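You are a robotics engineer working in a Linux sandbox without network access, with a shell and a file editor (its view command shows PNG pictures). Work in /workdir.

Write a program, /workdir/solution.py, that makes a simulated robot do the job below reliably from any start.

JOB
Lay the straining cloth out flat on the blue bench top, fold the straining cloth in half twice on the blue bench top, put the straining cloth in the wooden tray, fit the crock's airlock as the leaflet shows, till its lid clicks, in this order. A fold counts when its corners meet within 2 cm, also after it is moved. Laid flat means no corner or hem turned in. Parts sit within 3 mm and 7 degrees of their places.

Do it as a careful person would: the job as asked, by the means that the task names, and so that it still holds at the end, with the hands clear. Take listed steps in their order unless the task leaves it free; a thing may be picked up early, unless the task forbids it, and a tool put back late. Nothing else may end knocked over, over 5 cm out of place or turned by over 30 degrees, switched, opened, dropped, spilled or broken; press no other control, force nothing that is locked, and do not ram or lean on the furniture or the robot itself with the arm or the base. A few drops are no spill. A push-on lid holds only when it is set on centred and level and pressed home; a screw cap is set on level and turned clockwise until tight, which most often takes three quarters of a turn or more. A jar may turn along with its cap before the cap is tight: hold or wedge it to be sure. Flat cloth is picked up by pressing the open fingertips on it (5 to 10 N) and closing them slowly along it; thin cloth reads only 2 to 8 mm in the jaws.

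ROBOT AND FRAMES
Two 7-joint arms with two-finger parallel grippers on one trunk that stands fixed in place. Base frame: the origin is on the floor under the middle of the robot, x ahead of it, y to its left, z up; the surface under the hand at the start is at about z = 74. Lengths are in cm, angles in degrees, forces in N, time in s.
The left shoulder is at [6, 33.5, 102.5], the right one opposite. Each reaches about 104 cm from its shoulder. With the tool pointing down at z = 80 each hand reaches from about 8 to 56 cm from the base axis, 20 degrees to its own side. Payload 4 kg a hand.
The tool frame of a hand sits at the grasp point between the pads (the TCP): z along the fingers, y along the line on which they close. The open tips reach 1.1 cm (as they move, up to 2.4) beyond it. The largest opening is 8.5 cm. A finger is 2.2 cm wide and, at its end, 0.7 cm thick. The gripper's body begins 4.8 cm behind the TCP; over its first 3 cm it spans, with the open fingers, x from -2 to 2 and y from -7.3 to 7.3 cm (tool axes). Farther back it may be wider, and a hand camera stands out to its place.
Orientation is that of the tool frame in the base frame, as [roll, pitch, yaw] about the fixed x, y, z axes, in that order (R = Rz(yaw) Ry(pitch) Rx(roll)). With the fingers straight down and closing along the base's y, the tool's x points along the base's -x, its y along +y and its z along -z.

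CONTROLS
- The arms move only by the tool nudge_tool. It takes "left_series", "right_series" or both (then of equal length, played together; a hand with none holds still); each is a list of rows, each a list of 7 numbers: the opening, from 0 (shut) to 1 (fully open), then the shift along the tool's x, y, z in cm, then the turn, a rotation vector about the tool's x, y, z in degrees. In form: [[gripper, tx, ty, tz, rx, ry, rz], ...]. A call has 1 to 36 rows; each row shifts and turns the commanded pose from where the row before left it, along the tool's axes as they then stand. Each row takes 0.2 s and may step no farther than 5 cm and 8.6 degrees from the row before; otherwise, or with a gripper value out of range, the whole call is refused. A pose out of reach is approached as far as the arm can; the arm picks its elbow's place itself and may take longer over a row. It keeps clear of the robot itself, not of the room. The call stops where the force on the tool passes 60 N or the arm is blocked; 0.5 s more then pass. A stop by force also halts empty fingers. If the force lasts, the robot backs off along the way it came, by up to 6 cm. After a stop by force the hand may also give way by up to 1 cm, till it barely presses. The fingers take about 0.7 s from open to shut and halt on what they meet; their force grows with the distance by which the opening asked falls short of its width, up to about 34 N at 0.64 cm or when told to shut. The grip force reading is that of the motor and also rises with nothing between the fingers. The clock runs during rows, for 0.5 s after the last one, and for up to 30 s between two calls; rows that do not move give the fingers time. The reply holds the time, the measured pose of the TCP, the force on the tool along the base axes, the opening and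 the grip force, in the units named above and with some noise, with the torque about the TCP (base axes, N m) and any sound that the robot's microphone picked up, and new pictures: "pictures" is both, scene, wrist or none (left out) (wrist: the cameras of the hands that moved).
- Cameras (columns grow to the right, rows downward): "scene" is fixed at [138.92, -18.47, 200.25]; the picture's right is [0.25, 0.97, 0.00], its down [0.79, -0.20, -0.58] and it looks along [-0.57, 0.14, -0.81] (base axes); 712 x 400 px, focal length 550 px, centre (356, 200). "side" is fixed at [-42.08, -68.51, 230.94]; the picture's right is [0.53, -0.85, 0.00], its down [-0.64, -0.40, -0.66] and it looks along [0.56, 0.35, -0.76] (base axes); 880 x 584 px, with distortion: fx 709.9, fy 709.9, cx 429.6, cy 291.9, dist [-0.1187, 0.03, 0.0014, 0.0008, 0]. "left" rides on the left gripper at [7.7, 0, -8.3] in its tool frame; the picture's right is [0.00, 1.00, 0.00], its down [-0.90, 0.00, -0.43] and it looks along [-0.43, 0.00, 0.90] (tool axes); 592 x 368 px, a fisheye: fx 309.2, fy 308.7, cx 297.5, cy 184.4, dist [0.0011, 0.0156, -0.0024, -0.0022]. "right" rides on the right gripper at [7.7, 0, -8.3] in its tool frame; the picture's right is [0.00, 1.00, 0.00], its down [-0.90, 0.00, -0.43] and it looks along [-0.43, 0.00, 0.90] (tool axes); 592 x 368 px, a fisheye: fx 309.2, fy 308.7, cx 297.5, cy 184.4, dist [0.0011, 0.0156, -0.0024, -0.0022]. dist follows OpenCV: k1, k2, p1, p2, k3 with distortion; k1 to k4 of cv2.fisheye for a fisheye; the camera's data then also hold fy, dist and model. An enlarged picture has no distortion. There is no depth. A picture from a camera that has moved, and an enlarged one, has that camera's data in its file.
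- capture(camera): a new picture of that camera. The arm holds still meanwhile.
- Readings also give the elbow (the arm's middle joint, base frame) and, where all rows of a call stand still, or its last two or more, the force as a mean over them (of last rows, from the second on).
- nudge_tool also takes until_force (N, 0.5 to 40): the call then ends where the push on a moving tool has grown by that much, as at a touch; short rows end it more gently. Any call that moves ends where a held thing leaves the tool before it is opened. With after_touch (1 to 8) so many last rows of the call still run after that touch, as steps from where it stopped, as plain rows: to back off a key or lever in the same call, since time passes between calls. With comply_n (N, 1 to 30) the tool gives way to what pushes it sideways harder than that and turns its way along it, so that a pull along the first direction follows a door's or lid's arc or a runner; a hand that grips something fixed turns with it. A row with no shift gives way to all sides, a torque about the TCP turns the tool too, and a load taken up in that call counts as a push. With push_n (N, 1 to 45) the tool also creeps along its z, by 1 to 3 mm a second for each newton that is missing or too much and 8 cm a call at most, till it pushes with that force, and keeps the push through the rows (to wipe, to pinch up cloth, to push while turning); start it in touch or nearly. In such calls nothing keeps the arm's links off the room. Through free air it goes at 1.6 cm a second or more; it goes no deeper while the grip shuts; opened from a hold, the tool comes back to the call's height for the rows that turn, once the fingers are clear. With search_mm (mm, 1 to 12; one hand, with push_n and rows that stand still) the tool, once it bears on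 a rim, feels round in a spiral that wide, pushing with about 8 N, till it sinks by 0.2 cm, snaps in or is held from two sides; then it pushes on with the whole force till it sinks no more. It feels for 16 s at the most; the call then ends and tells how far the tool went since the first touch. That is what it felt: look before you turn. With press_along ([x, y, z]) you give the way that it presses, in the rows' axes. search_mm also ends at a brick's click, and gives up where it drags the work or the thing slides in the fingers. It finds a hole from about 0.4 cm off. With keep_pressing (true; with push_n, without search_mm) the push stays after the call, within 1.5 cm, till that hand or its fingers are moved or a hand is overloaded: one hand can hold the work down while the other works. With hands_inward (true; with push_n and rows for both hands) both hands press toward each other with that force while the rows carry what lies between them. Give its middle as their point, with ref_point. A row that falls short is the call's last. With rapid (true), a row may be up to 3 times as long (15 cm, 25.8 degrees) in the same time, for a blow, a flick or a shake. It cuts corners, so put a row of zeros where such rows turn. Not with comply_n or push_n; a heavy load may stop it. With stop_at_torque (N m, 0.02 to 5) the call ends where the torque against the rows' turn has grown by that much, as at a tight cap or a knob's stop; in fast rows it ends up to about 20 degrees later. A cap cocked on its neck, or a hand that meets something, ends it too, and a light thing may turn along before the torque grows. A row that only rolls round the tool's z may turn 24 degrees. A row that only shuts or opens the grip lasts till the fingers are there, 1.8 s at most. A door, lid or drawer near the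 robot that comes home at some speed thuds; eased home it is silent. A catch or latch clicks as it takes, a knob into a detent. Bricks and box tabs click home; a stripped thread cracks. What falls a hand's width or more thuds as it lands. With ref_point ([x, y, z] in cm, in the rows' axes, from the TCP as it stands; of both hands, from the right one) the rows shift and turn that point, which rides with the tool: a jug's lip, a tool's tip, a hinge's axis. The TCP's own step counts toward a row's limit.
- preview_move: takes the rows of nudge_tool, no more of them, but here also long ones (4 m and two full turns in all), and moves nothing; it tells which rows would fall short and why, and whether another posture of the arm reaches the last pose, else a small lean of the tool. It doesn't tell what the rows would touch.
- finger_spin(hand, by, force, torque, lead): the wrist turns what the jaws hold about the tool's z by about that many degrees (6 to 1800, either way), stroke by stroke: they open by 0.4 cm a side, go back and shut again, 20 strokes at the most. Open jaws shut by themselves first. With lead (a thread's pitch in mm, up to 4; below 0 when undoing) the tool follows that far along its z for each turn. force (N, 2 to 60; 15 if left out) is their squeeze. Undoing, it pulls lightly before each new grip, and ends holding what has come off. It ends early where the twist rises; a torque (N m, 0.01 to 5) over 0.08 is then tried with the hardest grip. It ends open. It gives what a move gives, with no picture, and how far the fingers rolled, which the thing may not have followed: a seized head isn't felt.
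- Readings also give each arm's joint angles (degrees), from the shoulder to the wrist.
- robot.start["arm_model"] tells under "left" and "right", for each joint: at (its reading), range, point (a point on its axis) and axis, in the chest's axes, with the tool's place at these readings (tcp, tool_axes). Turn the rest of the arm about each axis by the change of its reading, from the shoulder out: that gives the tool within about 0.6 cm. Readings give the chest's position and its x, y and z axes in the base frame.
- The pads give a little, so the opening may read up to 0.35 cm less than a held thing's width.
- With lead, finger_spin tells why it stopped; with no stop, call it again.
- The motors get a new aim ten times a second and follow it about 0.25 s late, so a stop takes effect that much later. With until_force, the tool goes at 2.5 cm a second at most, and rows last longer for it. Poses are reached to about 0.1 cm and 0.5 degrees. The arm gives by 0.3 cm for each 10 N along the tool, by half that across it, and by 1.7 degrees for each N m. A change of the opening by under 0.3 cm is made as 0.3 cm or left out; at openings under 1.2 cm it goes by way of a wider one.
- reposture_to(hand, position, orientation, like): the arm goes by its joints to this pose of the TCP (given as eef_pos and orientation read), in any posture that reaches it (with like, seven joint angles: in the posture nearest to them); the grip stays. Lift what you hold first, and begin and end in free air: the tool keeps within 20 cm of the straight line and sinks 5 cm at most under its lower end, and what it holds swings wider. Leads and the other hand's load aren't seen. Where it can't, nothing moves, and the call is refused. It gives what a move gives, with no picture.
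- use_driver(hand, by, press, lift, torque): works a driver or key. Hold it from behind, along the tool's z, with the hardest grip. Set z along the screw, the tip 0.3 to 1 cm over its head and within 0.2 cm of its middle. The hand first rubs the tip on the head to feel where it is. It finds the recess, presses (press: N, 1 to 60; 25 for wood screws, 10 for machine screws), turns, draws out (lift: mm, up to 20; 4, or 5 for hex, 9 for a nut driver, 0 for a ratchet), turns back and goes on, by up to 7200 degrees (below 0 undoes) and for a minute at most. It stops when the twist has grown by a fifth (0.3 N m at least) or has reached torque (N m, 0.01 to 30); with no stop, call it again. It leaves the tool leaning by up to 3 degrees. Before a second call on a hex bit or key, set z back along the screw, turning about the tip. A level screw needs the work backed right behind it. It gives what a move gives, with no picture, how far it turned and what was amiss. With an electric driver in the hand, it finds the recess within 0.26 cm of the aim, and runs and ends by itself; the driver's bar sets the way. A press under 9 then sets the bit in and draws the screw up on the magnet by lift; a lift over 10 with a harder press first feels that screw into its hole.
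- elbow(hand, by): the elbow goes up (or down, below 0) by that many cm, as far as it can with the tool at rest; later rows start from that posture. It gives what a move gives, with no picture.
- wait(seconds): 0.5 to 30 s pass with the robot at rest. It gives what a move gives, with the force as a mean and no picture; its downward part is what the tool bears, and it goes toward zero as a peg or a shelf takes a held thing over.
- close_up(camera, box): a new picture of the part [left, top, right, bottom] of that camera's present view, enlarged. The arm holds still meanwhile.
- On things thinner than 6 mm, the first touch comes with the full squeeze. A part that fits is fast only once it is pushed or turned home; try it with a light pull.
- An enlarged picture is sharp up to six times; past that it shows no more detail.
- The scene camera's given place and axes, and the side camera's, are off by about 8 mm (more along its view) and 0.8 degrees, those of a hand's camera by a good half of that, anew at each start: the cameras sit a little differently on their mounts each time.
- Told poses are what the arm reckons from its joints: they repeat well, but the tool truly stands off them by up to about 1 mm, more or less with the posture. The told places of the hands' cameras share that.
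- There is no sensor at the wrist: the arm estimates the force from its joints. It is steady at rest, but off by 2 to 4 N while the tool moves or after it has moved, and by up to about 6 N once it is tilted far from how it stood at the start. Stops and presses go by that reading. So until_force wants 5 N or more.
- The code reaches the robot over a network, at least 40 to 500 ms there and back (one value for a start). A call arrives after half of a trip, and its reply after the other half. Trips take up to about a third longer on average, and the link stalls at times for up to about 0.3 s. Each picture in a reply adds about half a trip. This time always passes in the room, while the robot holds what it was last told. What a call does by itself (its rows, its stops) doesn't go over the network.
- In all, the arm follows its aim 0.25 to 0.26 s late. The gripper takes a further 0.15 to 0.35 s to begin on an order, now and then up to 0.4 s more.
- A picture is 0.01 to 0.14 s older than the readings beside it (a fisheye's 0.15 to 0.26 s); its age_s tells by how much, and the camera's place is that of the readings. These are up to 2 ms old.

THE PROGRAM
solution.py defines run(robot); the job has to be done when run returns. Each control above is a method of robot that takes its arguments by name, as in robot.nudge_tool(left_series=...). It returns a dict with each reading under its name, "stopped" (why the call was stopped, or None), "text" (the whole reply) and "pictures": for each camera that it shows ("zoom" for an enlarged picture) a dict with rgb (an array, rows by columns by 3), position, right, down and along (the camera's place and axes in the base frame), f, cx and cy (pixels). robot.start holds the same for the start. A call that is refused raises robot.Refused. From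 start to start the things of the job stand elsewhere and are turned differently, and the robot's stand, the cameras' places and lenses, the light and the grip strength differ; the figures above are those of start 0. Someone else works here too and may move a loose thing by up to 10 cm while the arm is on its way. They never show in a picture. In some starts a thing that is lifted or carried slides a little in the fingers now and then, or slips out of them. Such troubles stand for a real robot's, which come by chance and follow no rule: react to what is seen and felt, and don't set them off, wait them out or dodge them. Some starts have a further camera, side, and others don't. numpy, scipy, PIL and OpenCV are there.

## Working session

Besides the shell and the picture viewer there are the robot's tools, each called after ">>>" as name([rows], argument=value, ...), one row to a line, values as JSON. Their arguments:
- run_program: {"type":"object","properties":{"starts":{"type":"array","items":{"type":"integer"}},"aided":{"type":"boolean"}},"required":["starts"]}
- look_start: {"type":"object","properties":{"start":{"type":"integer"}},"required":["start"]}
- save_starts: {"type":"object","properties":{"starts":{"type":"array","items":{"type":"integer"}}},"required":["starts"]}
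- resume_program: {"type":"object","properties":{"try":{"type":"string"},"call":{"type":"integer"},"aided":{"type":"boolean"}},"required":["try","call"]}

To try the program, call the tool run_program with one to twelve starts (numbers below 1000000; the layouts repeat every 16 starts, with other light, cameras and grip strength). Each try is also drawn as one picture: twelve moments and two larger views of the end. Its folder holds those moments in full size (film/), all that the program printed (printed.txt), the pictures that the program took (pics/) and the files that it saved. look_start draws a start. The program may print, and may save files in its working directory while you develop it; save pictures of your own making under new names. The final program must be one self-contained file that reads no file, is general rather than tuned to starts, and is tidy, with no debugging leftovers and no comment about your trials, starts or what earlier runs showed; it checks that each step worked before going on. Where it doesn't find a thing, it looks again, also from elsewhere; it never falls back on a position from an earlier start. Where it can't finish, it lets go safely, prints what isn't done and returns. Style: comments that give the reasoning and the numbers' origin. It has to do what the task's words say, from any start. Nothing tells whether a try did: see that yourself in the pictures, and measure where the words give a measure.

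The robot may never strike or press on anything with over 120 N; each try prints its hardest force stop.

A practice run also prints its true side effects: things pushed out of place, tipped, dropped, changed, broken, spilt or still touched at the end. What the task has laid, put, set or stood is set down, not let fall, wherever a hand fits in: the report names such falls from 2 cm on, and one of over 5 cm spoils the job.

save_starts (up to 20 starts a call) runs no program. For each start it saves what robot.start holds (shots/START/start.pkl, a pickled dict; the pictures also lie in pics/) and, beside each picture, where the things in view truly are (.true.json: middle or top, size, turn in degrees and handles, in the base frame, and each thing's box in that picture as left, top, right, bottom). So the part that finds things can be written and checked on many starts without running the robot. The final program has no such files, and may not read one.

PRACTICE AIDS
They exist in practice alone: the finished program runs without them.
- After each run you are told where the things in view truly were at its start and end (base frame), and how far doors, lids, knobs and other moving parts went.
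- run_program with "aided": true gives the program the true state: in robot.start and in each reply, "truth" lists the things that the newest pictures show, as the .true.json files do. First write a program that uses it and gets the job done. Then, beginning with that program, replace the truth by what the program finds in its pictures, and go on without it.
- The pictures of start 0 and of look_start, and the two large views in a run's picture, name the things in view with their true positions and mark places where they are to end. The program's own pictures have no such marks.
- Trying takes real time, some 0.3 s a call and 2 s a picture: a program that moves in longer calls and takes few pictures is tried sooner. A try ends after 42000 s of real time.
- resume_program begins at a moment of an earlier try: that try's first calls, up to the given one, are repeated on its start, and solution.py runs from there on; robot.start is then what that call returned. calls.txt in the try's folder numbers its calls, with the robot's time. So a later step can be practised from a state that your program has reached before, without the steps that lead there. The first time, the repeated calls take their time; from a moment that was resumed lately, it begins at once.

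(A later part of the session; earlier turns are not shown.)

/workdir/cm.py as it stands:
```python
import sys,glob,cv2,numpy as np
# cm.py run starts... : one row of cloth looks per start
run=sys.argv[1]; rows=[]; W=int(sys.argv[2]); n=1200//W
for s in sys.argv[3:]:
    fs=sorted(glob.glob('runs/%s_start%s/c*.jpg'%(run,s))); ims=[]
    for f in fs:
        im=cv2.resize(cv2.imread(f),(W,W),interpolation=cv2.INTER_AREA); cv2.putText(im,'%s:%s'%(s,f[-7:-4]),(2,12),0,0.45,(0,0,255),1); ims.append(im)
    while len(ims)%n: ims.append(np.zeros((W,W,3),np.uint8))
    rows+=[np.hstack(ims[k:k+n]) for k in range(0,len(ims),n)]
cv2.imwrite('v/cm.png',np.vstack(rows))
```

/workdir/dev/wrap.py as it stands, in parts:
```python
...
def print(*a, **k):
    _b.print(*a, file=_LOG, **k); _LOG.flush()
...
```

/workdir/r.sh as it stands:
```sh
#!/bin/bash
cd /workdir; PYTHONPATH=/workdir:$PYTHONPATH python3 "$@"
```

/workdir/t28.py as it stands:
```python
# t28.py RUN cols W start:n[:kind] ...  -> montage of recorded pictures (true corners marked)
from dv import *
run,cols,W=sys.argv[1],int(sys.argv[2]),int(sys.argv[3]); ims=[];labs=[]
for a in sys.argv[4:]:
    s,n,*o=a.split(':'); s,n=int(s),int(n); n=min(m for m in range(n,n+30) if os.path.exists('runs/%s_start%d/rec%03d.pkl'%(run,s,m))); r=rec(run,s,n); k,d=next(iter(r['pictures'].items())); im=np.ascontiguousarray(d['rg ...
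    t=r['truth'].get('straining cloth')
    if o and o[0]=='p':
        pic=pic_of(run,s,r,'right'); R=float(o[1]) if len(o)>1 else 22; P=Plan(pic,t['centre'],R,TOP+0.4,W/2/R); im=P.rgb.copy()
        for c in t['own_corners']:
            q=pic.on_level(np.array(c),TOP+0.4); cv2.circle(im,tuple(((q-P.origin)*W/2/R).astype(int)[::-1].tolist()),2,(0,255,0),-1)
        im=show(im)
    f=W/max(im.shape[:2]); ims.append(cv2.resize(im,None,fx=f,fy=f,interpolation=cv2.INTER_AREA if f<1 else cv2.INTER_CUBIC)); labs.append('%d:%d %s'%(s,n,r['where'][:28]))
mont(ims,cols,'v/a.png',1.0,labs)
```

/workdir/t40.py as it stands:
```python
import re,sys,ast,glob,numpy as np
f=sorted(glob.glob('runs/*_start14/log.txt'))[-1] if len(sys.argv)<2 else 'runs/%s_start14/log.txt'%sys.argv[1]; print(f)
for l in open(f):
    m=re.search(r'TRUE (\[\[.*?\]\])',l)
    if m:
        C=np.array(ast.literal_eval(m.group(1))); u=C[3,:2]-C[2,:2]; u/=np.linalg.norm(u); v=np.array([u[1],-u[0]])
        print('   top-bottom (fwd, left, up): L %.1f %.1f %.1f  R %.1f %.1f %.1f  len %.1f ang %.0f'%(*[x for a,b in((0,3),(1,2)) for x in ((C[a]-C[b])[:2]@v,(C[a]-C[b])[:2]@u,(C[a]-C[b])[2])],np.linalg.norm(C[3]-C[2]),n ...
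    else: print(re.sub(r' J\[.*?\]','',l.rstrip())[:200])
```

```bash
cd /workdir; python3 t40.py; d=$(ls -d runs/*_start14 | tail -1); grep SEEN $d/log.txt; python3 cm.py ${d:5:3} 400 14
```

```text
runs/030_start14/log.txt
{'SINK': 0.7, 'OUT': 0.2}
  #1 capture _eyes<__init__<_site
  #2 capture _eyes<__init__<_site
  #3 capture peek
   top-bottom (fwd, left, up): L 0.3 -0.1 0.7  R -0.3 0.2 0.6  len 34.5 ang 90
MISSES 0. 0. 0. 0. 0. 0.
   top-bottom (fwd, left, up): L 0.3 -0.1 0.7  R -0.3 0.2 0.6  len 34.5 ang 90
  #4 t360.8 slide<quarter_turn | l p[64.1, -12.8, 80.0] F[0, -2, 0] g1.48/0 | r p[71.6, -38.6, 79.8] F[1, -1, 1] g1.48/0
   top-bottom (fwd, left, up): L 0.3 -0.1 0.7  R -0.4 0.2 0.5  len 34.4 ang 91
  #5 t362.6 slide<quarter_turn | l p[64.3, -12.6, 76.8] F[2, -2, 5] g1.51/0 | r p[71.7, -38.9, 76.5] F[0, -2, 5] g1.57/0
   top-bottom (fwd, left, up): L -0.0 -0.1 0.8  R -0.3 0.4 0.5  len 33.9 ang -176
  #6 t368.0 slide<quarter_turn | l p[49.1, -28.0, 76.3] F[2, 0, 3] g1.60/0 | r p[75.2, -19.5, 76.5] F[2, 0, 5] g1.48/0
   top-bottom (fwd, left, up): L 0.1 -0.1 0.8  R -0.3 0.3 0.5  len 33.8 ang -176
  #7 t370.0 slide<quarter_turn | l p[47.1, -28.8, 84.0] F[1, -1, 0] g1.48/0 | r p[77.1, -18.9, 84.2] F[1, 0, -1] g1.37/0
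  #8 capture peek<slide<quarter_turn
   top-bottom (fwd, left, up): L 0.1 -0.1 0.8  R -0.3 0.3 0.5  len 33.8 ang -176
   top-bottom (fwd, left, up): L 0.1 -0.1 0.8  R -0.3 0.3 0.5  len 33.8 ang -176
  #9 t374.5 see_cloth<see<quarter_turn | l p[48.9, 31.0, 102.1] F[0, -1, 1] g8.51/0 | r p[58.2, -38.7, 115.3] F[0, 0, -3] g8.51/0
  #10 close_up enlarged<see_cloth<see
SEEN open 0.49 angle 4.0 size [34.4 19.5] gaps [0.2 0.4 0.1 0.6] sides [ 0.  -0.  -0.3 -0.2] spill 0.4 corners [[44.7, -15.8], [44.7, -35.3], [78.9, -32.5], [78.8, -13.3]]
   top-bottom (fwd, left, up): L 0.1 -0.1 0.8  R -0.3 0.3 0.5  len 33.8 ang -176
   top-bottom (fwd, left, up): L 0.1 -0.1 0.8  R -0.3 0.3 0.5  len 33.8 ang -176
  #11 t381.3 slide<slide_near_side<at_edge | l p[51.4, -18.8, 79.7] F[1, -1, 0] g1.48/0 | r p[50.7, -31.0, 79.8] F[0, 1, -1] g1.51/0
   top-bottom (fwd, left, up): L 0.1 -0.1 0.7  R -0.3 0.3 0.6  len 33.5 ang -175
  #12 t383.2 slide<slide_near_side<at_edge | l p[51.6, -18.8, 76.7] F[-1, 0, 9] g1.51/0 | r p[50.9, -31.4, 76.5] F[2, -3, 6] g1.60/0
   top-bottom (fwd, left, up): L 0.3 -0.0 0.4  R -0.2 0.3 0.6  len 34.0 ang -178
  #13 t386.0 slide<slide_near_side<at_edge | l p[46.8, -19.4, 76.5] F[1, -3, 4] g0.23/0 | r p[45.3, -31.6, 76.3] F[1, 1, 2] g1.51/0
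   top-bottom (fwd, left, up): L 0.2 -0.0 0.6  R -0.3 0.3 0.6  len 34.0 ang -180
  #14 t387.3 slide<slide_near_side<at_edge | l p[46.9, -17.1, 84.0] F[1, -1, 0] g1.51/0 | r p[45.0, -33.6, 84.2] F[2, -1, 0] g1.40/0
  #15 capture peek<slide<slide_near_side
   top-bottom (fwd, left, up): L 0.2 -0.0 0.6  R -0.3 0.3 0.6  len 34.0 ang -180
   top-bottom (fwd, left, up): L 0.2 -0.0 0.6  R -0.3 0.3 0.6  len 34.0 ang -180
  #16 t391.5 see_cloth<see<at_edge | l p[48.9, 31.0, 102.1] F[1, -2, 0] g8.51/0 | r p[58.2, -38.9, 115.3] F[1, -1, 1] g8.48/0
  #17 close_up enlarged<see_cloth<see
SEEN open 0.49 angle -0.5 size [34.4 19.5] gaps [0.3 0.1 0.  0.5] sides [-0.8 -0.7 -0.2  0.3] spill 0.3 corners [[40.0, -15.8], [40.1, -34.5], [73.8, -34.8], [74.7, -15.5]]
   top-bottom (fwd, left, up): L 0.2 -0.0 0.6  R -0.3 0.3 0.6  len 34.0 ang -180
END 391.5
SEEN open 0.49 angle 4.0 size [34.4 19.5] gaps [0.2 0.4 0.1 0.6] sides [ 0.  -0.  -0.3 -0.2] spill 0.4 corners [[44.7, -15.8], [44.7, -35.3], [78.9, -32.5], [78.8, -13.3]] 
SEEN open 0.49 angle -0.5 size [34.4 19.5] gaps [0.3 0.1 0.  0.5] sides [-0.8 -0.7 -0.2  0.3] spill 0.3 corners [[40.0, -15.8], [40.1, -34.5], [73.8, -34.8], [74.7, -15.5]] 
```

```bash
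cd /workdir; grep -hE " slide<" runs/02[29]_start*/log.txt | grep -cE "g0\.[0-9]+/"; grep -hE " slide<" runs/02[29]_start*/log.txt | wc -l; sed -n '225,262p' runs/029_start63/log.txt | grep -v NOW | cut -c1-420; python3 cm.py 029 150 63 60 62 48 61
```

```text
4
677
  #109 t213.2 see_cloth<see<at_edge | l p[49.0, 31.0, 102.0] F[-1, -1, -3] g8.52/0 J[17, 18, 20, 90, -6, 72, 4]
  #110 close_up enlarged<see_cloth<see
SEEN open 0.98 angle -1.5 size [39.  34.4] gaps [0.2 0.2 0.2 0.2] sides [-1.9  0.7  0.  -0.9] spill 0.6 corners [[36.7, -9.4], [35.3, -41.8], [74.9, -43.2], [74.8, -8.7]] 
     TRUE [[35.9, -9.0, 73.1], [35.3, -42.1, 73.7], [74.9, -43.4, 74.1], [74.9, -8.9, 74.1]] top 75.4 open 0.98
  #111 t216.7 take_corners<fold<fold_twice | l p[58.1, 3.7, 100.8] F[-3, -1, -3] g6.52/0 J[12, 35, 5, 80, -49, 67, 12] | r p[57.6, -54.7, 101.0] F[-1, 1, 0] g6.48/0 J[-34, 53, 11, 40, -37, 111, 37]
  #112 t218.6 take_corners<fold<fold_twice | l p[55.1, -5.7, 97.1] F[-2, -2, -5] g6.52/0 J[7, 43, -10, 93, -74, 57, 39] | r p[54.6, -45.4, 97.1] F[1, 0, 0] g6.48/0 J[-38, 56, 4, 62, -48, 108, 46]
  #113 t220.2 take_corners<fold<fold_twice | l p[46.1, -5.7, 93.9] F[-2, -1, -4] g6.52/0 J[4, 43, -14, 113, -90, 55, 64] | r p[45.6, -45.5, 94.0] F[0, 1, -1] g6.48/0 J[-44, 54, 4, 79, -43, 105, 61]
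  #114 t221.7 take_corners<fold<fold_twice | l p[38.2, -6.2, 88.9] F[-3, -3, -4] g6.52/0 J[6, 48, -15, 126, -102, 55, 85] | r p[37.6, -45.0, 88.8] F[1, 2, 0] g6.48/0 J[-48, 55, 5, 91, -36, 98, 73]
  #115 t223.3 take_corners<fold<fold_twice | l p[34.8, -6.7, 82.8] F[-4, -2, -3] g6.52/0 J[9, 58, -14, 128, -107, 58, 99] | r p[34.2, -44.6, 82.8] F[1, 1, -2] g6.48/0 J[-49, 61, 6, 94, -33, 92, 81]
  #116 t224.5 take_corners<fold<fold_twice | l p[34.7, -6.7, 74.4] F[-2, -2, -4] g6.52/0 J[13, 75, -12, 130, -127, 71, 119] | r p[34.2, -44.6, 74.4] F[1, 2, 0] g6.48/0 J[-55, 70, 6, 96, -40, 82, 85]
  #117 t225.2 take_corners<fold<fold_twice | r p[34.2, -44.6, 74.4] F[1, 2, 0] g6.48/0 J[-55, 70, 6, 96, -40, 82, 85]
  #118 t226.0 take_corners<fold<fold_twice | r p[34.5, -44.6, 74.5] F[1, 2, -1] g6.48/0 J[-54, 70, 6, 96, -40, 82, 85]
  #119 capture wrists<take_corners<fold
  #120 capture wrists<take_corners<fold
WRIST beside TRUE [[35.9, -9.0, 73.1], [35.3, -42.1, 73.7], [74.9, -43.4, 74.1], [74.9, -8.9, 74.1]] top 75.4 open 0.98
  #121 t230.6 take_corners<fold<fold_twice | l p[35.8, -10.5, 73.3] F[3, -27, -39] g3.36/42 J[17, 75, -15, 125, -130, 66, 115] | r p[35.6, -41.6, 75.1] F[0, 0, -1] g0.16/41 J[-52, 69, 5, 100, -43, 79, 86]
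  #122 capture wrists<take_corners<fold
  #123 capture wrists<take_corners<fold
WRIST faced TRUE [[35.8, -9.0, 73.2], [35.3, -42.4, 75.4], [74.4, -43.4, 74.1], [74.7, -8.9, 74.1]] top 75.4 open 0.99
  #124 close_up peek<take_corners<fold
PEEK faced TRUE [[35.8, -9.0, 73.2], [35.3, -42.4, 75.4], [74.4, -43.4, 74.1], [74.7, -8.9, 74.1]] top 75.4 open 0.99
  #125 t232.5 fold<fold_twice<put_cloth_away | l p[35.5, -10.6, 73.4] F[-6, -1, -5] g0.96/0 J[17, 75, -15, 125, -131, 67, 116] | r p[33.5, -41.2, 76.0] F[2, 2, -1] g0.16/41 J[-52, 68, 5, 102, -40, 80, 87] | stopped in row 4 (left hand): the force on the tool passed its limit at 62 N (the readings are from after the stop); the commanded pose is now the measured one
Starting over with the cloth: a move was stopped: stopped in row 4 (left hand): the force on the tool passed its limit at 62 N (th
  #126 t237.2 lay_down<put_cloth_away<put_cloth_away | l p[34.9, -13.3, 122.5] F[0, -2, -3] g0.16/42 J[32, 36, -70, 40, -141, -104, 104] | r p[34.6, -38.2, 122.5] F[0, 2, 1] g0.16/41 J[-20, 0, 1, 74, -10, 109, 17]
  #127 t242.5 lay_down<put_cloth_away<put_cloth_away | l p[69.0, -12.8, 79.4] F[0, 0, -2] g0.16/42 J[16, 77, -62, 44, -121, -60, 127] | r p[69.3, -38.6, 79.7] F[-3, 2, -1] g0.16/42 J[-10, 59, -1, 58, -11, 65, 14]
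```

View /workdir/v/cm.png

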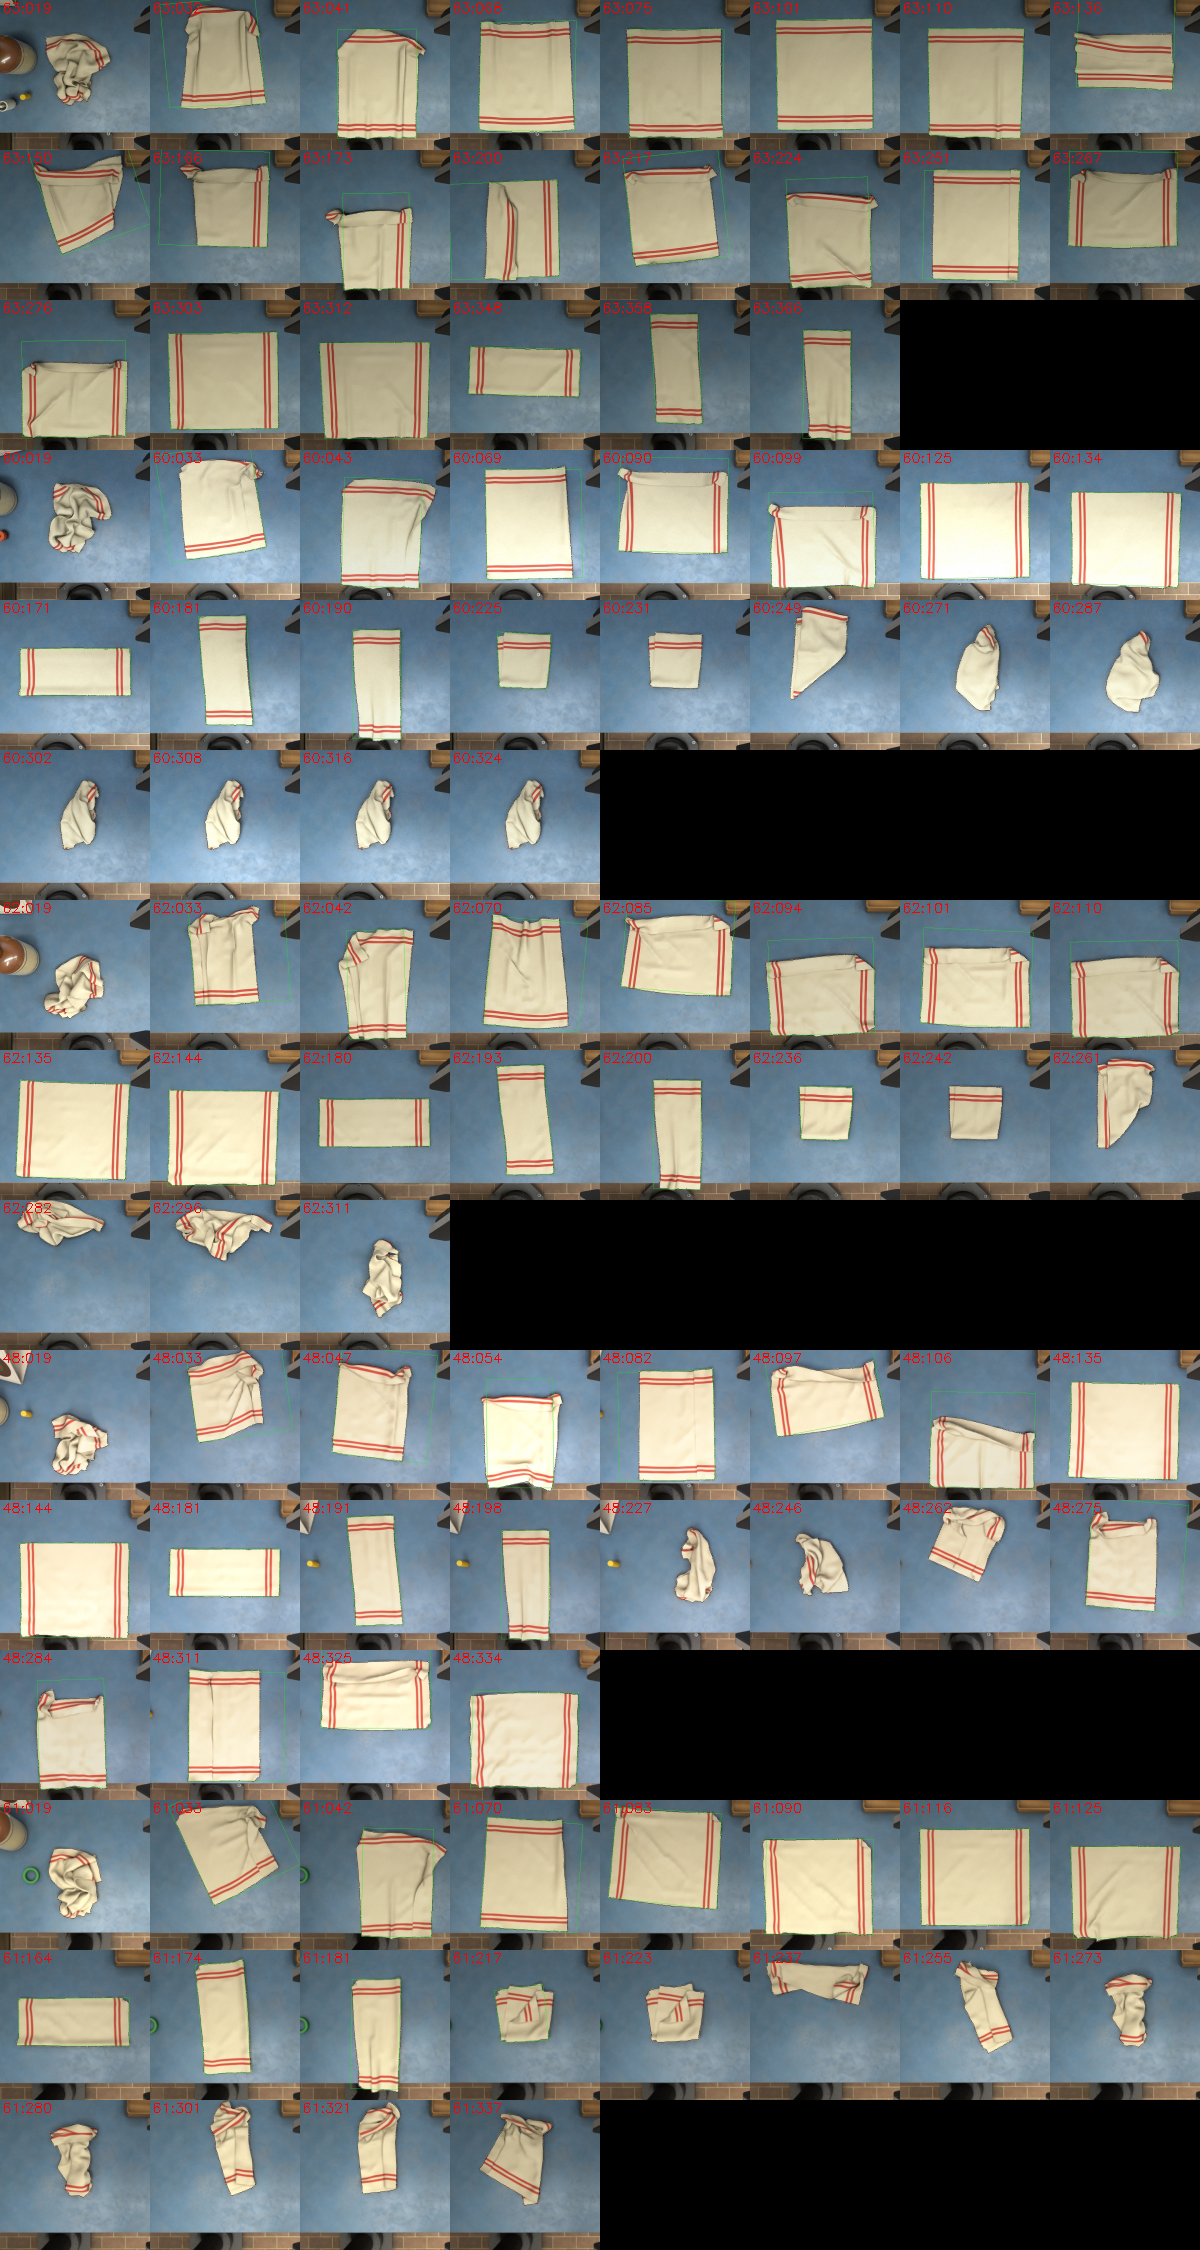

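```bash
cd /workdir; f() { sed -n "$2p" runs/029_start$1/log.txt | grep -v NOW | cut -c1-400; echo; }; grep -h ^lane runs/029_start63/log.txt | cut -c1-80; f 60 618,636;  f 61 540,575; f 61 700,715; f 48 480,495
```

```text
lane -25.64907473404999 bench Bench(edge=np.float64(37.198047365348536), right=n
  #297 t645.7 lay_down<reshuffle<lay_flat | r p[55.6, -30.0, 122.4] F[2, -1, 0] g0.44/26 J[-1, 24, 4, 44, -13, 107, 1]
  #298 t650.2 lay_down<reshuffle<lay_flat | r p[74.0, -30.2, 79.2] F[0, 0, 1] g0.44/27 J[-1, 65, 5, 44, -15, 72, 7]
  #299 t652.4 let_go<lay_down<reshuffle | r p[73.9, -31.9, 85.3] F[1, 0, -1] g3.44/0 J[-2, 62, 5, 40, -14, 79, 7]
  #300 t655.0 rest<lay_down<reshuffle | l p[49.1, 31.2, 102.1] F[-1, 0, -1] g8.51/0 J[17, 18, 20, 90, -6, 73, 4] | r p[48.8, -30.9, 101.8] F[0, 0, 0] g8.51/0 J[8, 18, 7, 91, -2, 71, -1]
  #301 t658.4 see_cloth<lay_flat<put_cloth_away | l p[49.1, 31.2, 102.1] F[-1, 0, -1] g8.51/0 J[17, 18, 20, 90, -6, 73, 4] | r p[57.1, -39.8, 115.1] F[-1, 0, 2] g8.51/0 J[-25, 35, -12, 44, -17, 108, 101]
  #302 close_up enlarged<see_cloth<lay_flat
SEEN open 0.18 None 
     TRUE [[63.5, -33.2, 76.4], [70.3, -31.7, 76.4], [61.1, -28.0, 74.1], [55.1, -25.4, 74.1]] top 81.1 open 0.18
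FRONT None ['hem', 'hem', None, None]
SIDES [('hem', 34.7)]
  #303 t664.6 pinch<pinch_pass<lay_flat | l p[75.6, -29.8, 90.8] F[-5, 0, 2] g5.00/0 J[32, 84, -9, 3, -29, 54, 56] | r p[65.5, -30.4, 90.0] F[-2, -1, 4] g5.03/0 J[-36, 40, -46, 116, -46, -16, 73] | left hand out of reach, approached as far as the arm can: row 16 (row 16: joint 4 at its end (1 is at the shoulder); short by 0.5 cm and 1.0 degrees)
Laying the cloth flat: a move was stopped: out of reach

  #260 t552.3 pinch<pinch_pass<lay_flat | l p[72.4, -18.8, 76.8] F[0, 0, 1] g5.04/0 J[15, 80, -42, 44, 4, 34, 58] | r p[69.5, -29.2, 76.8] F[0, 0, 0] g5.04/0 J[-19, 57, -13, 82, -39, 37, 104]
  #261 t555.8 pinch<pinch_pass<lay_flat | l p[70.4, -19.2, 76.7] F[1, 2, 7] g0.71/7 J[14, 78, -42, 51, 4, 28, 57] | r p[67.5, -28.2, 77.0] F[3, -1, 6] g0.84/7 J[-21, 56, -16, 88, -40, 33, 106]
  #262 t556.8 pinch<pinch_pass<lay_flat | l p[70.3, -19.2, 76.7] F[1, 1, 5] g0.71/7 J[14, 78, -42, 51, 4, 28, 57] | r p[67.3, -28.2, 77.0] F[2, -2, 4] g0.80/7 J[-20, 56, -16, 88, -40, 33, 106]
  #263 t563.9 squeeze<pinch<pinch_pass | l p[70.3, -19.2, 76.8] F[-2, 1, 2] g0.43/39 J[14, 78, -42, 51, 4, 28, 58] | r p[67.4, -28.2, 77.0] F[1, 0, 0] g0.71/18 J[-21, 56, -16, 88, -40, 33, 106]
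  #264 t568.3 pinch_pass<lay_flat<put_cloth_away | l p[41.1, -18.6, 115.4] F[1, -26, 2] g0.60/38 J[49, 32, -5, 47, -5, 83, -52] | r p[41.7, -27.0, 115.1] F[-1, 26, -3] g0.80/37 J[16, 6, 20, 82, -14, 93, 4]
  #265 t569.2 pinch_pass<lay_flat<put_cloth_away | l p[41.1, -18.6, 115.4] F[1, -27, 2] g0.60/38 J[49, 32, -5, 47, -5, 84, -52] | r p[41.7, -27.0, 115.1] F[-1, 26, -2] g0.80/37 J[16, 6, 20, 82, -14, 94, 4]
  #266 t570.1 pinch_pass<lay_flat<put_cloth_away | l p[41.8, -17.8, 115.8] F[1, -32, 4] g0.60/38 J[49, 33, -4, 43, -4, 87, -52] | r p[42.3, -26.5, 115.8] F[-2, 32, -4] g0.76/37 J[16, 6, 20, 81, -15, 94, 4]
  #267 t571.5 pinch_pass<lay_flat<put_cloth_away | r p[42.1, -26.2, 116.0] F[1, 5, -4] g0.69/33 J[15, 6, 20, 81, -17, 94, 4] | stopped in row 1 (right hand): the arm was blocked; the commanded pose is now the measured one
Laying the cloth flat: a move was stopped: stopped in row 1 (right hand): the arm was blocked; the commanded pose is now th
  #268 t572.9 lay_down<lay_flat<put_cloth_away | l p[41.4, -19.0, 122.7] F[1, -7, -2] g0.41/39 J[50, 28, -5, 42, -5, 83, -53] | r p[42.2, -27.0, 122.6] F[-1, 9, -1] g0.69/32 J[16, 8, 19, 66, -12, 106, -1]
  #269 t577.4 lay_down<lay_flat<put_cloth_away | l p[63.7, -19.9, 80.4] F[-2, -4, 3] g0.43/38 J[36, 66, -6, 46, -7, 49, -33] | r p[64.5, -28.1, 79.8] F[0, 4, -2] g0.69/33 J[6, 52, 14, 74, -26, 58, 18]
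  #270 t579.6 let_go<lay_down<lay_flat | l p[63.7, -17.8, 85.8] F[-1, 1, 1] g3.44/0 J[36, 61, -5, 44, -6, 57, -34] | r p[64.5, -30.1, 85.6] F[0, -1, -1] g3.40/0 J[6, 47, 16, 72, -23, 64, 15]
  #271 t583.9 rest<lay_down<lay_flat | l p[49.1, 30.4, 101.8] F[-1, 2, 0] g8.53/0 J[3, 18, 0, 89, 0, 72, -2] | r p[49.2, -31.7, 102.1] F[0, 0, -1] g8.53/0 J[18, 18, 22, 90, -6, 72, 4]
  #272 t588.0 see_cloth<lay_flat<put_cloth_away | l p[49.1, 30.5, 101.8] F[0, 1, 1] g8.53/0 J[3, 18, 0, 90, 0, 72, -2] | r p[51.4, -38.9, 115.5] F[-1, 0, -1] g8.53/0 J[-18, 24, 8, 60, -26, 105, 111]
  #273 close_up enlarged<see_cloth<lay_flat
SEEN open 0.21 None 
     TRUE [[69.6, -18.7, 74.1], [63.4, -17.3, 74.4], [50.7, -23.7, 74.3], [53.1, -28.7, 74.2]] top 79.9 open 0.22
FRONT None ['hem', 'hem', 'hem']
  #274 t592.3 rest<reshuffle<lay_flat | l p[49.1, 30.5, 101.8] F[-1, 1, 0] g8.53/0 J[3, 18, 0, 90, 0, 72, -2] | r p[49.2, -31.7, 102.2] F[0, 0, 0] g8.53/0 J[18, 18, 21, 90, -6, 73, 4]
  #275 t595.8 pinch<reshuffle<lay_flat | l p[50.5, -26.4, 94.9] F[10, 30, 23] g5.00/0 J[40, 52, -22, 52, 9, 57, 20] | left hand out of reach, approached as far as the arm can: row 14 (row 14: the arm would meet the other arm; short by 1.9 cm and 1.0 degrees)
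Laying the cloth flat: a move was stopped: out of reach

  #334 t728.9 see_cloth<lay_flat<put_cloth_away | l p[49.7, 30.8, 101.6] F[-1, 0, 2] g8.53/0 J[15, 19, 17, 90, -7, 72, 4] | r p[51.3, -38.4, 115.2] F[0, -1, 0] g8.48/0 J[-22, 25, -1, 60, -23, 104, 108]
  #335 t729.9 see_cloth<lay_flat<put_cloth_away | l p[49.7, 30.7, 101.6] F[-1, 0, 2] g8.53/0 J[15, 19, 17, 90, -7, 72, 4]
  #336 t730.8 see_cloth<lay_flat<put_cloth_away | l p[49.0, 31.0, 102.0] F[0, 1, 1] g8.53/0 J[15, 18, 18, 90, -6, 73, 3]
  #337 close_up enlarged<see_cloth<lay_flat
SEEN open 0.37 None 
     TRUE [[69.1, -25.0, 74.1], [74.1, -18.0, 75.0], [53.6, -9.8, 75.3], [42.0, -22.9, 74.1]] top 78.8 open 0.38
FRONT None ['hem', 'hem', 'hem', 'lift', 'hem', 'hem', 'hem']
  #338 t734.9 rest<reshuffle<lay_flat | l p[49.0, 31.0, 102.0] F[-1, 0, 1] g8.53/0 J[15, 18, 18, 90, -6, 73, 3] | r p[48.8, -31.0, 102.0] F[0, 0, -1] g8.48/0 J[13, 18, 14, 90, -4, 73, 2]
  #339 t738.6 pinch<reshuffle<lay_flat | l p[47.2, -25.3, 95.6] F[-2, 1, -2] g5.04/0 J[45, 45, -11, 61, -5, 52, 25] | left hand out of reach, approached as far as the arm can: row 15 (row 15: the arm would meet the other arm; short by 3.3 cm and 0.0 degrees) | stopped in row 15 (right hand): the arm was blocked (hand on the other arm); the commanded pose is now the measured one
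Laying the cloth flat: a move was stopped: stopped in row 15 (right hand): the arm was blocked (hand on the other arm); the

  #232 t455.8 pinch<pinch_pass<lay_flat | l p[54.6, -22.3, 77.1] F[1, 0, 5] g0.53/17 J[50, 70, 24, 40, -39, 68, -104] | r p[55.1, -29.8, 76.9] F[-4, -1, 4] g0.60/15 J[-44, 61, -34, 100, -27, 35, 123]
  #233 t463.3 squeeze<pinch<pinch_pass | l p[54.7, -22.2, 77.2] F[0, 0, -1] g0.72/3 J[50, 70, 24, 40, -39, 68, -104] | r p[55.1, -29.8, 77.0] F[1, -2, 2] g0.40/20 J[-44, 61, -34, 100, -27, 36, 122]
  #234 t469.8 squeeze<pinch<pinch_pass | l p[54.7, -22.2, 77.3] F[1, 0, 1] g0.48/5 J[50, 70, 24, 40, -39, 68, -104]
  #235 t472.0 squeeze<pinch<pinch_pass | l p[54.7, -22.3, 77.2] F[4, 0, 2] g0.40/23 J[50, 70, 24, 40, -39, 68, -104]
  #236 t476.1 pinch_pass<lay_flat<put_cloth_away | l p[48.7, -19.6, 115.0] F[29, -32, -2] g0.36/23 J[53, 38, 17, 39, -21, 84, -46] | r p[46.0, -26.8, 115.7] F[-29, 31, 1] g0.48/21 J[-1, 10, -2, 76, -11, 91, 4]
  #237 t476.8 pinch_pass<lay_flat<put_cloth_away | l p[48.6, -19.6, 115.0] F[29, -33, -2] g0.36/24 J[53, 38, 17, 39, -21, 84, -45] | r p[45.9, -26.9, 115.7] F[-28, 32, 1] g0.48/22 J[-1, 10, -2, 76, -11, 91, 4]
  #238 t477.9 pinch_pass<lay_flat<put_cloth_away | l p[44.7, -16.2, 116.0] F[0, 1, 0] g0.36/23 J[56, 29, 17, 52, -18, 80, -38] | r p[47.9, -32.3, 115.2] F[1, -1, -1] g0.00/6 J[-5, 16, 2, 68, -10, 98, 0] | stopped in row 1 (right hand): the held thing left the tool; the commanded pose is now the measured one
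Laying the cloth flat: a move was stopped: stopped in row 1 (right hand): the held thing left the tool; the commanded pose 
```

```bash
cd /workdir; sed -n '255,338p' runs/029_start61/log.txt | grep -E "^(SEEN|PEEK|WRIST|FAR|     TRUE)" | cut -c1-200; grep -h SIDES runs/02[29]_start*/log.txt | sed -E 's/[^0-9.,]//g' | awk -F, '{m=999; for(i=1;i<=NF;i++) if($i!="" && $i<m) m=$i; printf "%s ", m}'; echo; for f in runs/02[29]_start*/log.txt; do grep -m1 -E " pinch<pinch_pass.*\| l p.*\| r p" $f | python3 -c "
import sys,re,ast,numpy as np
p=[np.array(ast.literal_eval(x)) for x in re.findall(r'[lr] p(\[.*?\])',sys.stdin.read())]; print('%.0f'%np.linalg.norm(p[0]-p[1]),end=' ')"; done; ./r.sh t28.py 029 3 420 61:116:p 61:125:p 61:164:p 61:133 61:136 61:158
```

```text
SEEN open 0.94 angle 1.0 size [34.4 39. ] gaps [1.2 0.8 0.2 0.1] sides [-1.8 -2.   0.7 -1.4] spill 1.2 corners [[30.4, -9.7], [31.0, -46.9], [63.4, -48.4], [63.4, -8.7]] 
     TRUE [[29.4, -10.5, 72.1], [63.6, -8.9, 74.1], [63.5, -48.4, 74.1], [30.8, -46.4, 71.4]] top 75.5 open 0.94
WRIST beside TRUE [[29.4, -10.5, 72.1], [63.6, -8.9, 74.1], [63.5, -48.4, 74.1], [30.8, -46.4, 71.4]] top 75.5 open 0.94
WRIST faced TRUE [[29.3, -9.6, 75.3], [63.6, -9.0, 74.1], [63.6, -48.3, 74.1], [31.0, -45.6, 74.6]] top 75.4 open 0.96
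PEEK faced TRUE [[29.3, -9.6, 75.3], [63.6, -9.0, 74.1], [63.6, -48.3, 74.1], [31.0, -45.6, 74.6]] top 75.4 open 0.96
PEEK pulled TRUE [[27.0, -9.8, 76.4], [61.7, -9.3, 74.1], [61.0, -48.7, 74.1], [28.6, -45.2, 75.7]] top 76.5 open 0.97
WRIST arch4 TRUE [[50.5, -10.0, 89.1], [61.8, -9.3, 74.1], [61.2, -48.6, 74.1], [49.6, -46.1, 87.3]] top 89.1 open 0.51
FAR left [61.6 -8.9] was [63.4 -8.7] TRUE [[55.8, -10.1, 84.2], [61.8, -9.3, 74.1], [61.2, -48.6, 74.1], [54.5, -46.1, 82.6]] top 84.2 open 0.51
FAR right [ 61.16 -48.7 ] was [ 63.36 -48.4 ] TRUE [[55.8, -10.1, 84.3], [61.8, -9.3, 74.1], [61.2, -48.6, 74.1], [54.5, -46.1, 82.6]] top 84.3 open 0.51
PEEK down TRUE [[62.0, -10.5, 78.5], [61.8, -9.3, 74.1], [61.2, -48.5, 74.1], [60.1, -46.3, 77.0]] top 78.5 open 0.49
PEEK free TRUE [[62.9, -9.1, 74.1], [61.8, -9.3, 74.1], [61.2, -48.5, 74.1], [61.4, -46.1, 75.5]] top 75.8 open 0.51
SEEN open 0.51 angle 0.0 size [17.2 39. ] gaps [0.1 0.  1.5 0.4] sides [ 0.6  0.1  0.9 -0.4] spill 1.1 corners [[45.9, -8.6], [45.7, -48.2], [63.0, -48.4], [62.7, -8.5]] 
     TRUE [[62.9, -9.1, 74.1], [61.8, -9.3, 74.1], [61.2, -48.5, 74.1], [61.4, -46.1, 75.5]] top 75.8 open 0.51
1.2 3.8 10.6 3.1 4.1 9.8 3.6 3.7 7.0 12.2 4.3 7.4 11.6 12.8 1.9 1.4 3.5 3.1 2.8 13.7 10.2 3.1 1.8 5.3 3.4 2.2 5.1 1.8 1.7 15.2 3.1 5.3 4.3 3.9 3.0 4.7 1.8 2.7 3.2 2.2 3.2 3.9 3.7 2.8 7.5 999 999 34.7 28.0 28.1 2.2 3.1 1.8 4.9 5.8 7.1 3.6 3.1 3.9 3.5 3.8 5.4 8.9 3.7 3.8 4.1 10.5 3.3 3.4 2.0 2.7 9.2 3.3 2.4 3.5 
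18 17 14 19 16 17 18 14 16 15 15 13 15 18 13 15 18 17 15 13 17 16 15 15 
```

View /workdir/v/a.png

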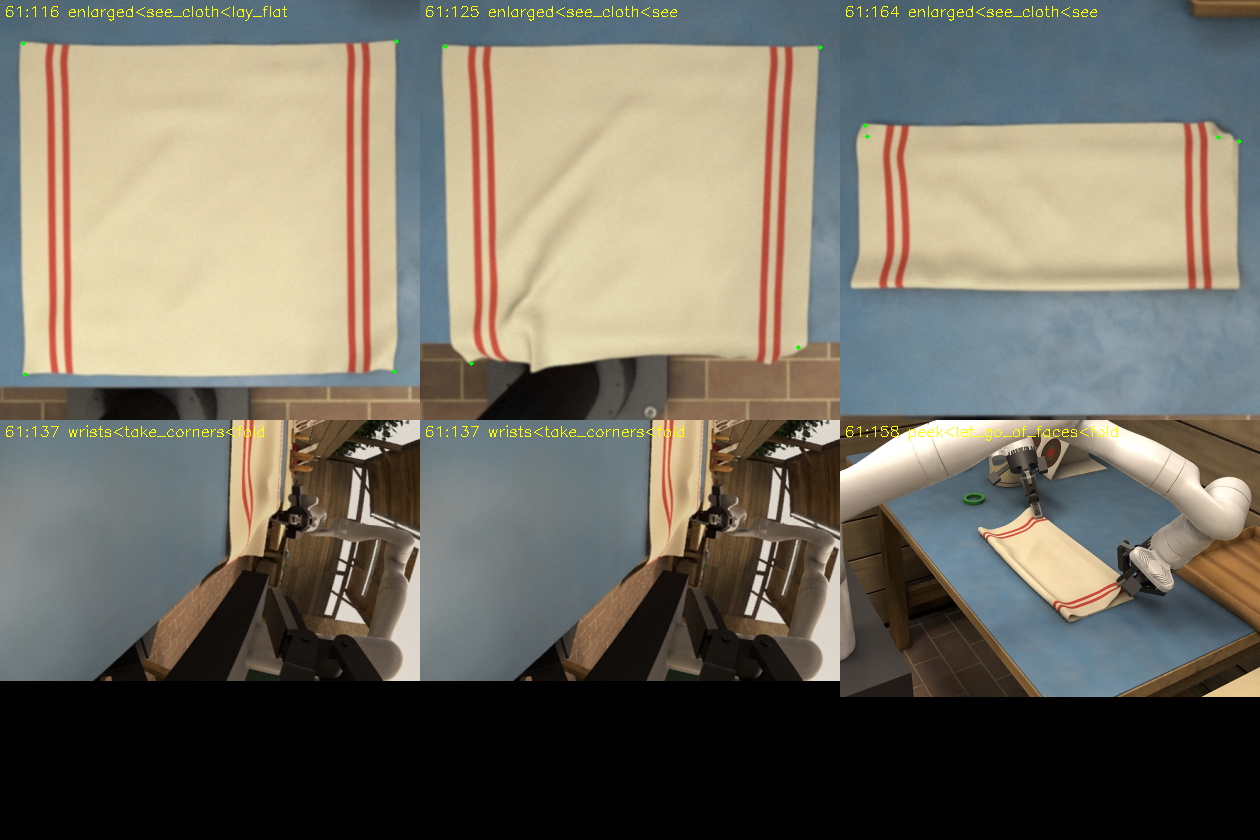

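```bash
cd /workdir; grep -n "#116 " runs/029_start61/log.txt; sed -n '236,258p' runs/029_start61/log.txt | cut -c1-300; cat > t46.py <<'EOF'
# slides to the edge: true overhang reached, z droop, near-side shrink
import re,sys,ast,glob,numpy as np
def tr(l):
    m=re.search(r'TRUE (\[\[.*?\]\])',l); return np.array(ast.literal_eval(m.group(1))) if m else None
for run in sys.argv[1:]:
  rows={}
  for f in sorted(glob.glob('runs/%s_start*/log.txt'%run)):
    L=open(f).read().split('\n'); edge=float(re.search(r'edge=np.float64\((.*?)\)',next(l for l in L if l.startswith('lane'))).group(1)); edge=round((edge-.2)/5)*5-0+.2 if 0 else min((32.2,37.2,42.2),key=lambda e:abs(e-edge))
    for i,l in enumerate(L):
        if l.startswith('SEEN'): size=re.search(r'size \[(.*?)\]',l); C=tr(L[i+1])
        if l.startswith('WRIST beside'):
            n=C[C[:,0]<edge+1.5]; k='f1' if float(size.group(1).split()[1])>25 else 'f2' if len(n)<3 else 'pk'
            n=n[np.argsort(-n[:,1])]; o=np.hypot(edge-n[:,0],np.maximum(0,74.1-n[:,2]))*np.sign(edge-n[:,0])
            rows.setdefault(k,[]).append('%s:%s'%(f.split('start')[1].split('/')[0],'/'.join('%.1f'%v for v in o)))
  for k,v in rows.items(): print(run,k,' '.join(v))
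EOF
python3 t46.py 022 029
```

```text
240:  #116 close_up enlarged<see_cloth<lay_flat
     NOW TRUE [[33.8, -9.1, 74.6], [68.5, -8.6, 74.1], [68.7, -47.9, 74.1], [34.0, -47.7, 74.1]] top 74.9 open 0.99
  #114 t261.4 rest<let_go_of_faces<face_pass | l p[48.9, 31.2, 101.8] F[-1, 0, 1] g8.48/0 J[-4, 19, -9, 89, 3, 73, -5] | r p[49.1, -31.1, 102.0] F[1, 0, 0] g8.53/0 J[22, 19, 27, 90, -9, 73, 7]
     NOW TRUE [[33.8, -9.1, 74.6], [68.5, -8.6, 74.1], [68.7, -47.9, 74.1], [34.0, -47.7, 74.1]] top 74.9 open 0.99
  #115 t264.8 see_cloth<lay_flat<put_cloth_away | l p[49.0, 31.2, 101.8] F[-1, 0, 1] g8.48/0 J[-4, 19, -9, 89, 3, 73, -5] | r p[51.4, -43.8, 115.1] F[0, 0, -1] g8.53/0 J[-22, 29, 12, 55, -29, 110, 116]
  #116 close_up enlarged<see_cloth<lay_flat
SEEN open 1.02 angle 0.5 size [34.4 39. ] gaps [0.1 0.5 0.  0.1] sides [-0.1  0.1  0.4  0.1] spill 0.5 corners [[35.2, -9.1], [35.3, -48.0], [69.8, -47.8], [69.6, -8.4]] 
     TRUE [[33.8, -9.1, 74.6], [68.5, -8.6, 74.1], [68.7, -47.9, 74.1], [34.0, -47.7, 74.1]] top 74.9 open 0.99
     NOW TRUE [[33.8, -9.1, 74.6], [68.5, -8.6, 74.1], [68.7, -47.9, 74.1], [34.0, -47.7, 74.1]] top 74.9 open 0.99
  #117 t270.1 slide<slide_near_side<at_edge | l p[41.7, -13.0, 79.6] F[-1, 2, 1] g1.48/0 J[40, 48, -14, 85, 6, 41, -54] | r p[41.8, -43.8, 79.5] F[-1, 0, 0] g1.44/0 J[-8, 36, 24, 116, -36, 41, 58]
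     NOW TRUE [[33.9, -9.1, 74.6], [68.5, -8.6, 74.1], [68.7, -47.9, 74.1], [34.1, -47.7, 74.1]] top 75.0 open 0.99
  #118 t271.7 slide<slide_near_side<at_edge | l p[41.8, -13.1, 76.7] F[-1, 3, 11] g1.44/0 J[40, 51, -14, 85, 6, 37, -54] | r p[41.9, -44.1, 76.6] F[-2, -4, 15] g1.53/0 J[-10, 39, 21, 117, -39, 37, 61]
     NOW TRUE [[29.5, -10.7, 72.7], [63.8, -8.9, 74.1], [63.9, -48.3, 74.1], [30.3, -46.7, 72.3]] top 75.6 open 0.96
  #119 t274.4 slide<slide_near_side<at_edge | l p[37.0, -13.2, 76.3] F[3, 2, 11] g1.60/0 J[45, 48, -13, 93, 6, 31, -58] | r p[37.1, -43.9, 76.4] F[5, -1, 12] g1.60/2 J[-15, 37, 18, 125, -41, 31, 68]
     NOW TRUE [[29.4, -10.5, 72.2], [63.6, -8.9, 74.1], [63.5, -48.4, 74.1], [30.8, -46.4, 71.4]] top 75.5 open 0.94
  #120 t275.8 slide<slide_near_side<at_edge | l p[36.7, -11.0, 83.6] F[-1, 1, 0] g1.48/0 J[42, 40, -14, 94, 4, 40, -56] | r p[36.8, -45.8, 83.7] F[-1, -1, -1] g1.44/0 J[-12, 27, 26, 121, -29, 44, 59]
  #121 capture peek<slide<slide_near_side
PEEK slid TRUE [[29.4, -10.5, 72.1], [63.6, -8.9, 74.1], [63.5, -48.4, 74.1], [30.7, -46.4, 71.4]] top 75.5 open 0.94
     NOW TRUE [[29.4, -10.5, 72.1], [63.6, -8.9, 74.1], [63.5, -48.4, 74.1], [30.8, -46.4, 71.4]] top 75.5 open 0.94
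  #122 t280.3 see_cloth<see<at_edge | l p[48.6, 31.4, 101.6] F[-1, 0, 1] g8.53/0 J[-2, 18, -4, 90, 1, 72, -3] | r p[50.9, -43.8, 115.1] F[-1, -1, -1] g8.48/0 J[-21, 28, 14, 56, -29, 110, 118]
     NOW TRUE [[29.4, -10.5, 72.1], [63.6, -8.9, 74.1], [63.5, -48.4, 74.1], [30.8, -46.4, 71.4]] top 75.5 open 0.94
  #123 t281.3 see_cloth<see<at_edge | l p[48.6, 31.3, 101.6] F[-1, 0, 1] g8.53/0 J[-1, 18, -4, 90, 1, 72, -3]
     NOW TRUE [[29.4, -10.5, 72.1], [63.6, -8.9, 74.1], [63.5, -48.4, 74.1], [30.8, -46.4, 71.4]] top 75.5 open 0.94
  #124 t282.3 see_cloth<see<at_edge | l p[49.0, 31.0, 102.0] F[-2, 2, 0] g8.53/0 J[-1, 18, -4, 90, 1, 72, -4]
022 f1 1:1.2/1.9 12:2.0/1.9 14:1.8/1.6 15:2.1/2.0 15:1.7/1.6 2:1.7/2.0 4:1.8/1.6 5:1.5/1.5 51:1.8/1.7 6:2.0/2.0 7:1.9/1.8 8:1.8/2.1 9:2.1/2.1
022 f2 1:1.2/1.8 12:1.5/2.0 14:1.4/1.7 2:1.6/1.4 4:1.5/1.5 5:1.6/1.7 51:1.3/1.5 6:1.9/1.9 7:1.8/1.8 8:1.4/1.5 9:1.5/1.2
022 pk 1:2.1/2.4/2.6/2.6 12:1.7/1.6/2.5/2.3 14:1.3/2.3/2.4/2.4 2:2.5/2.6/2.5/2.4 4:1.2/2.2/2.4/1.7 5:2.6/2.5/2.0/2.4 51:2.0/2.1/2.4/2.6 6:2.8/2.4/2.5/2.7 7:2.2/2.5/2.5/2.5 8:1.7/2.2/2.9/2.8 9:2.9/3.0/2.6/2.7
029 f1 48:2.0/1.6 53:1.9/1.7 57:1.8/1.7 58:2.2/2.0 59:1.8/1.9 60:1.8/2.2 61:3.4/3.0 62:1.4/2.2 63:1.6/1.9 63:1.9/1.8 66:2.0/1.5 67:1.9/1.5 71:1.9/1.5
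029 f2 48:2.0/1.8 53:1.6/2.0 57:1.7/1.6 58:2.1/2.4 59:1.7/1.8 60:1.6/1.7 61:1.9/1.8 62:1.4/1.7 63:1.7/1.9 66:1.7/2.2 67:1.7/1.8 71:1.7/1.4
029 pk 53:-0.3/2.9/-0.3/2.7 57:2.8/2.7/1.8/2.3 58:2.5/1.0/1.3/2.4 59:2.7/3.0/2.5/2.4 66:2.6/1.7/2.4/2.0 67:2.6/2.6/2.1/2.0 71:2.9/2.0/3.1/2.5
```

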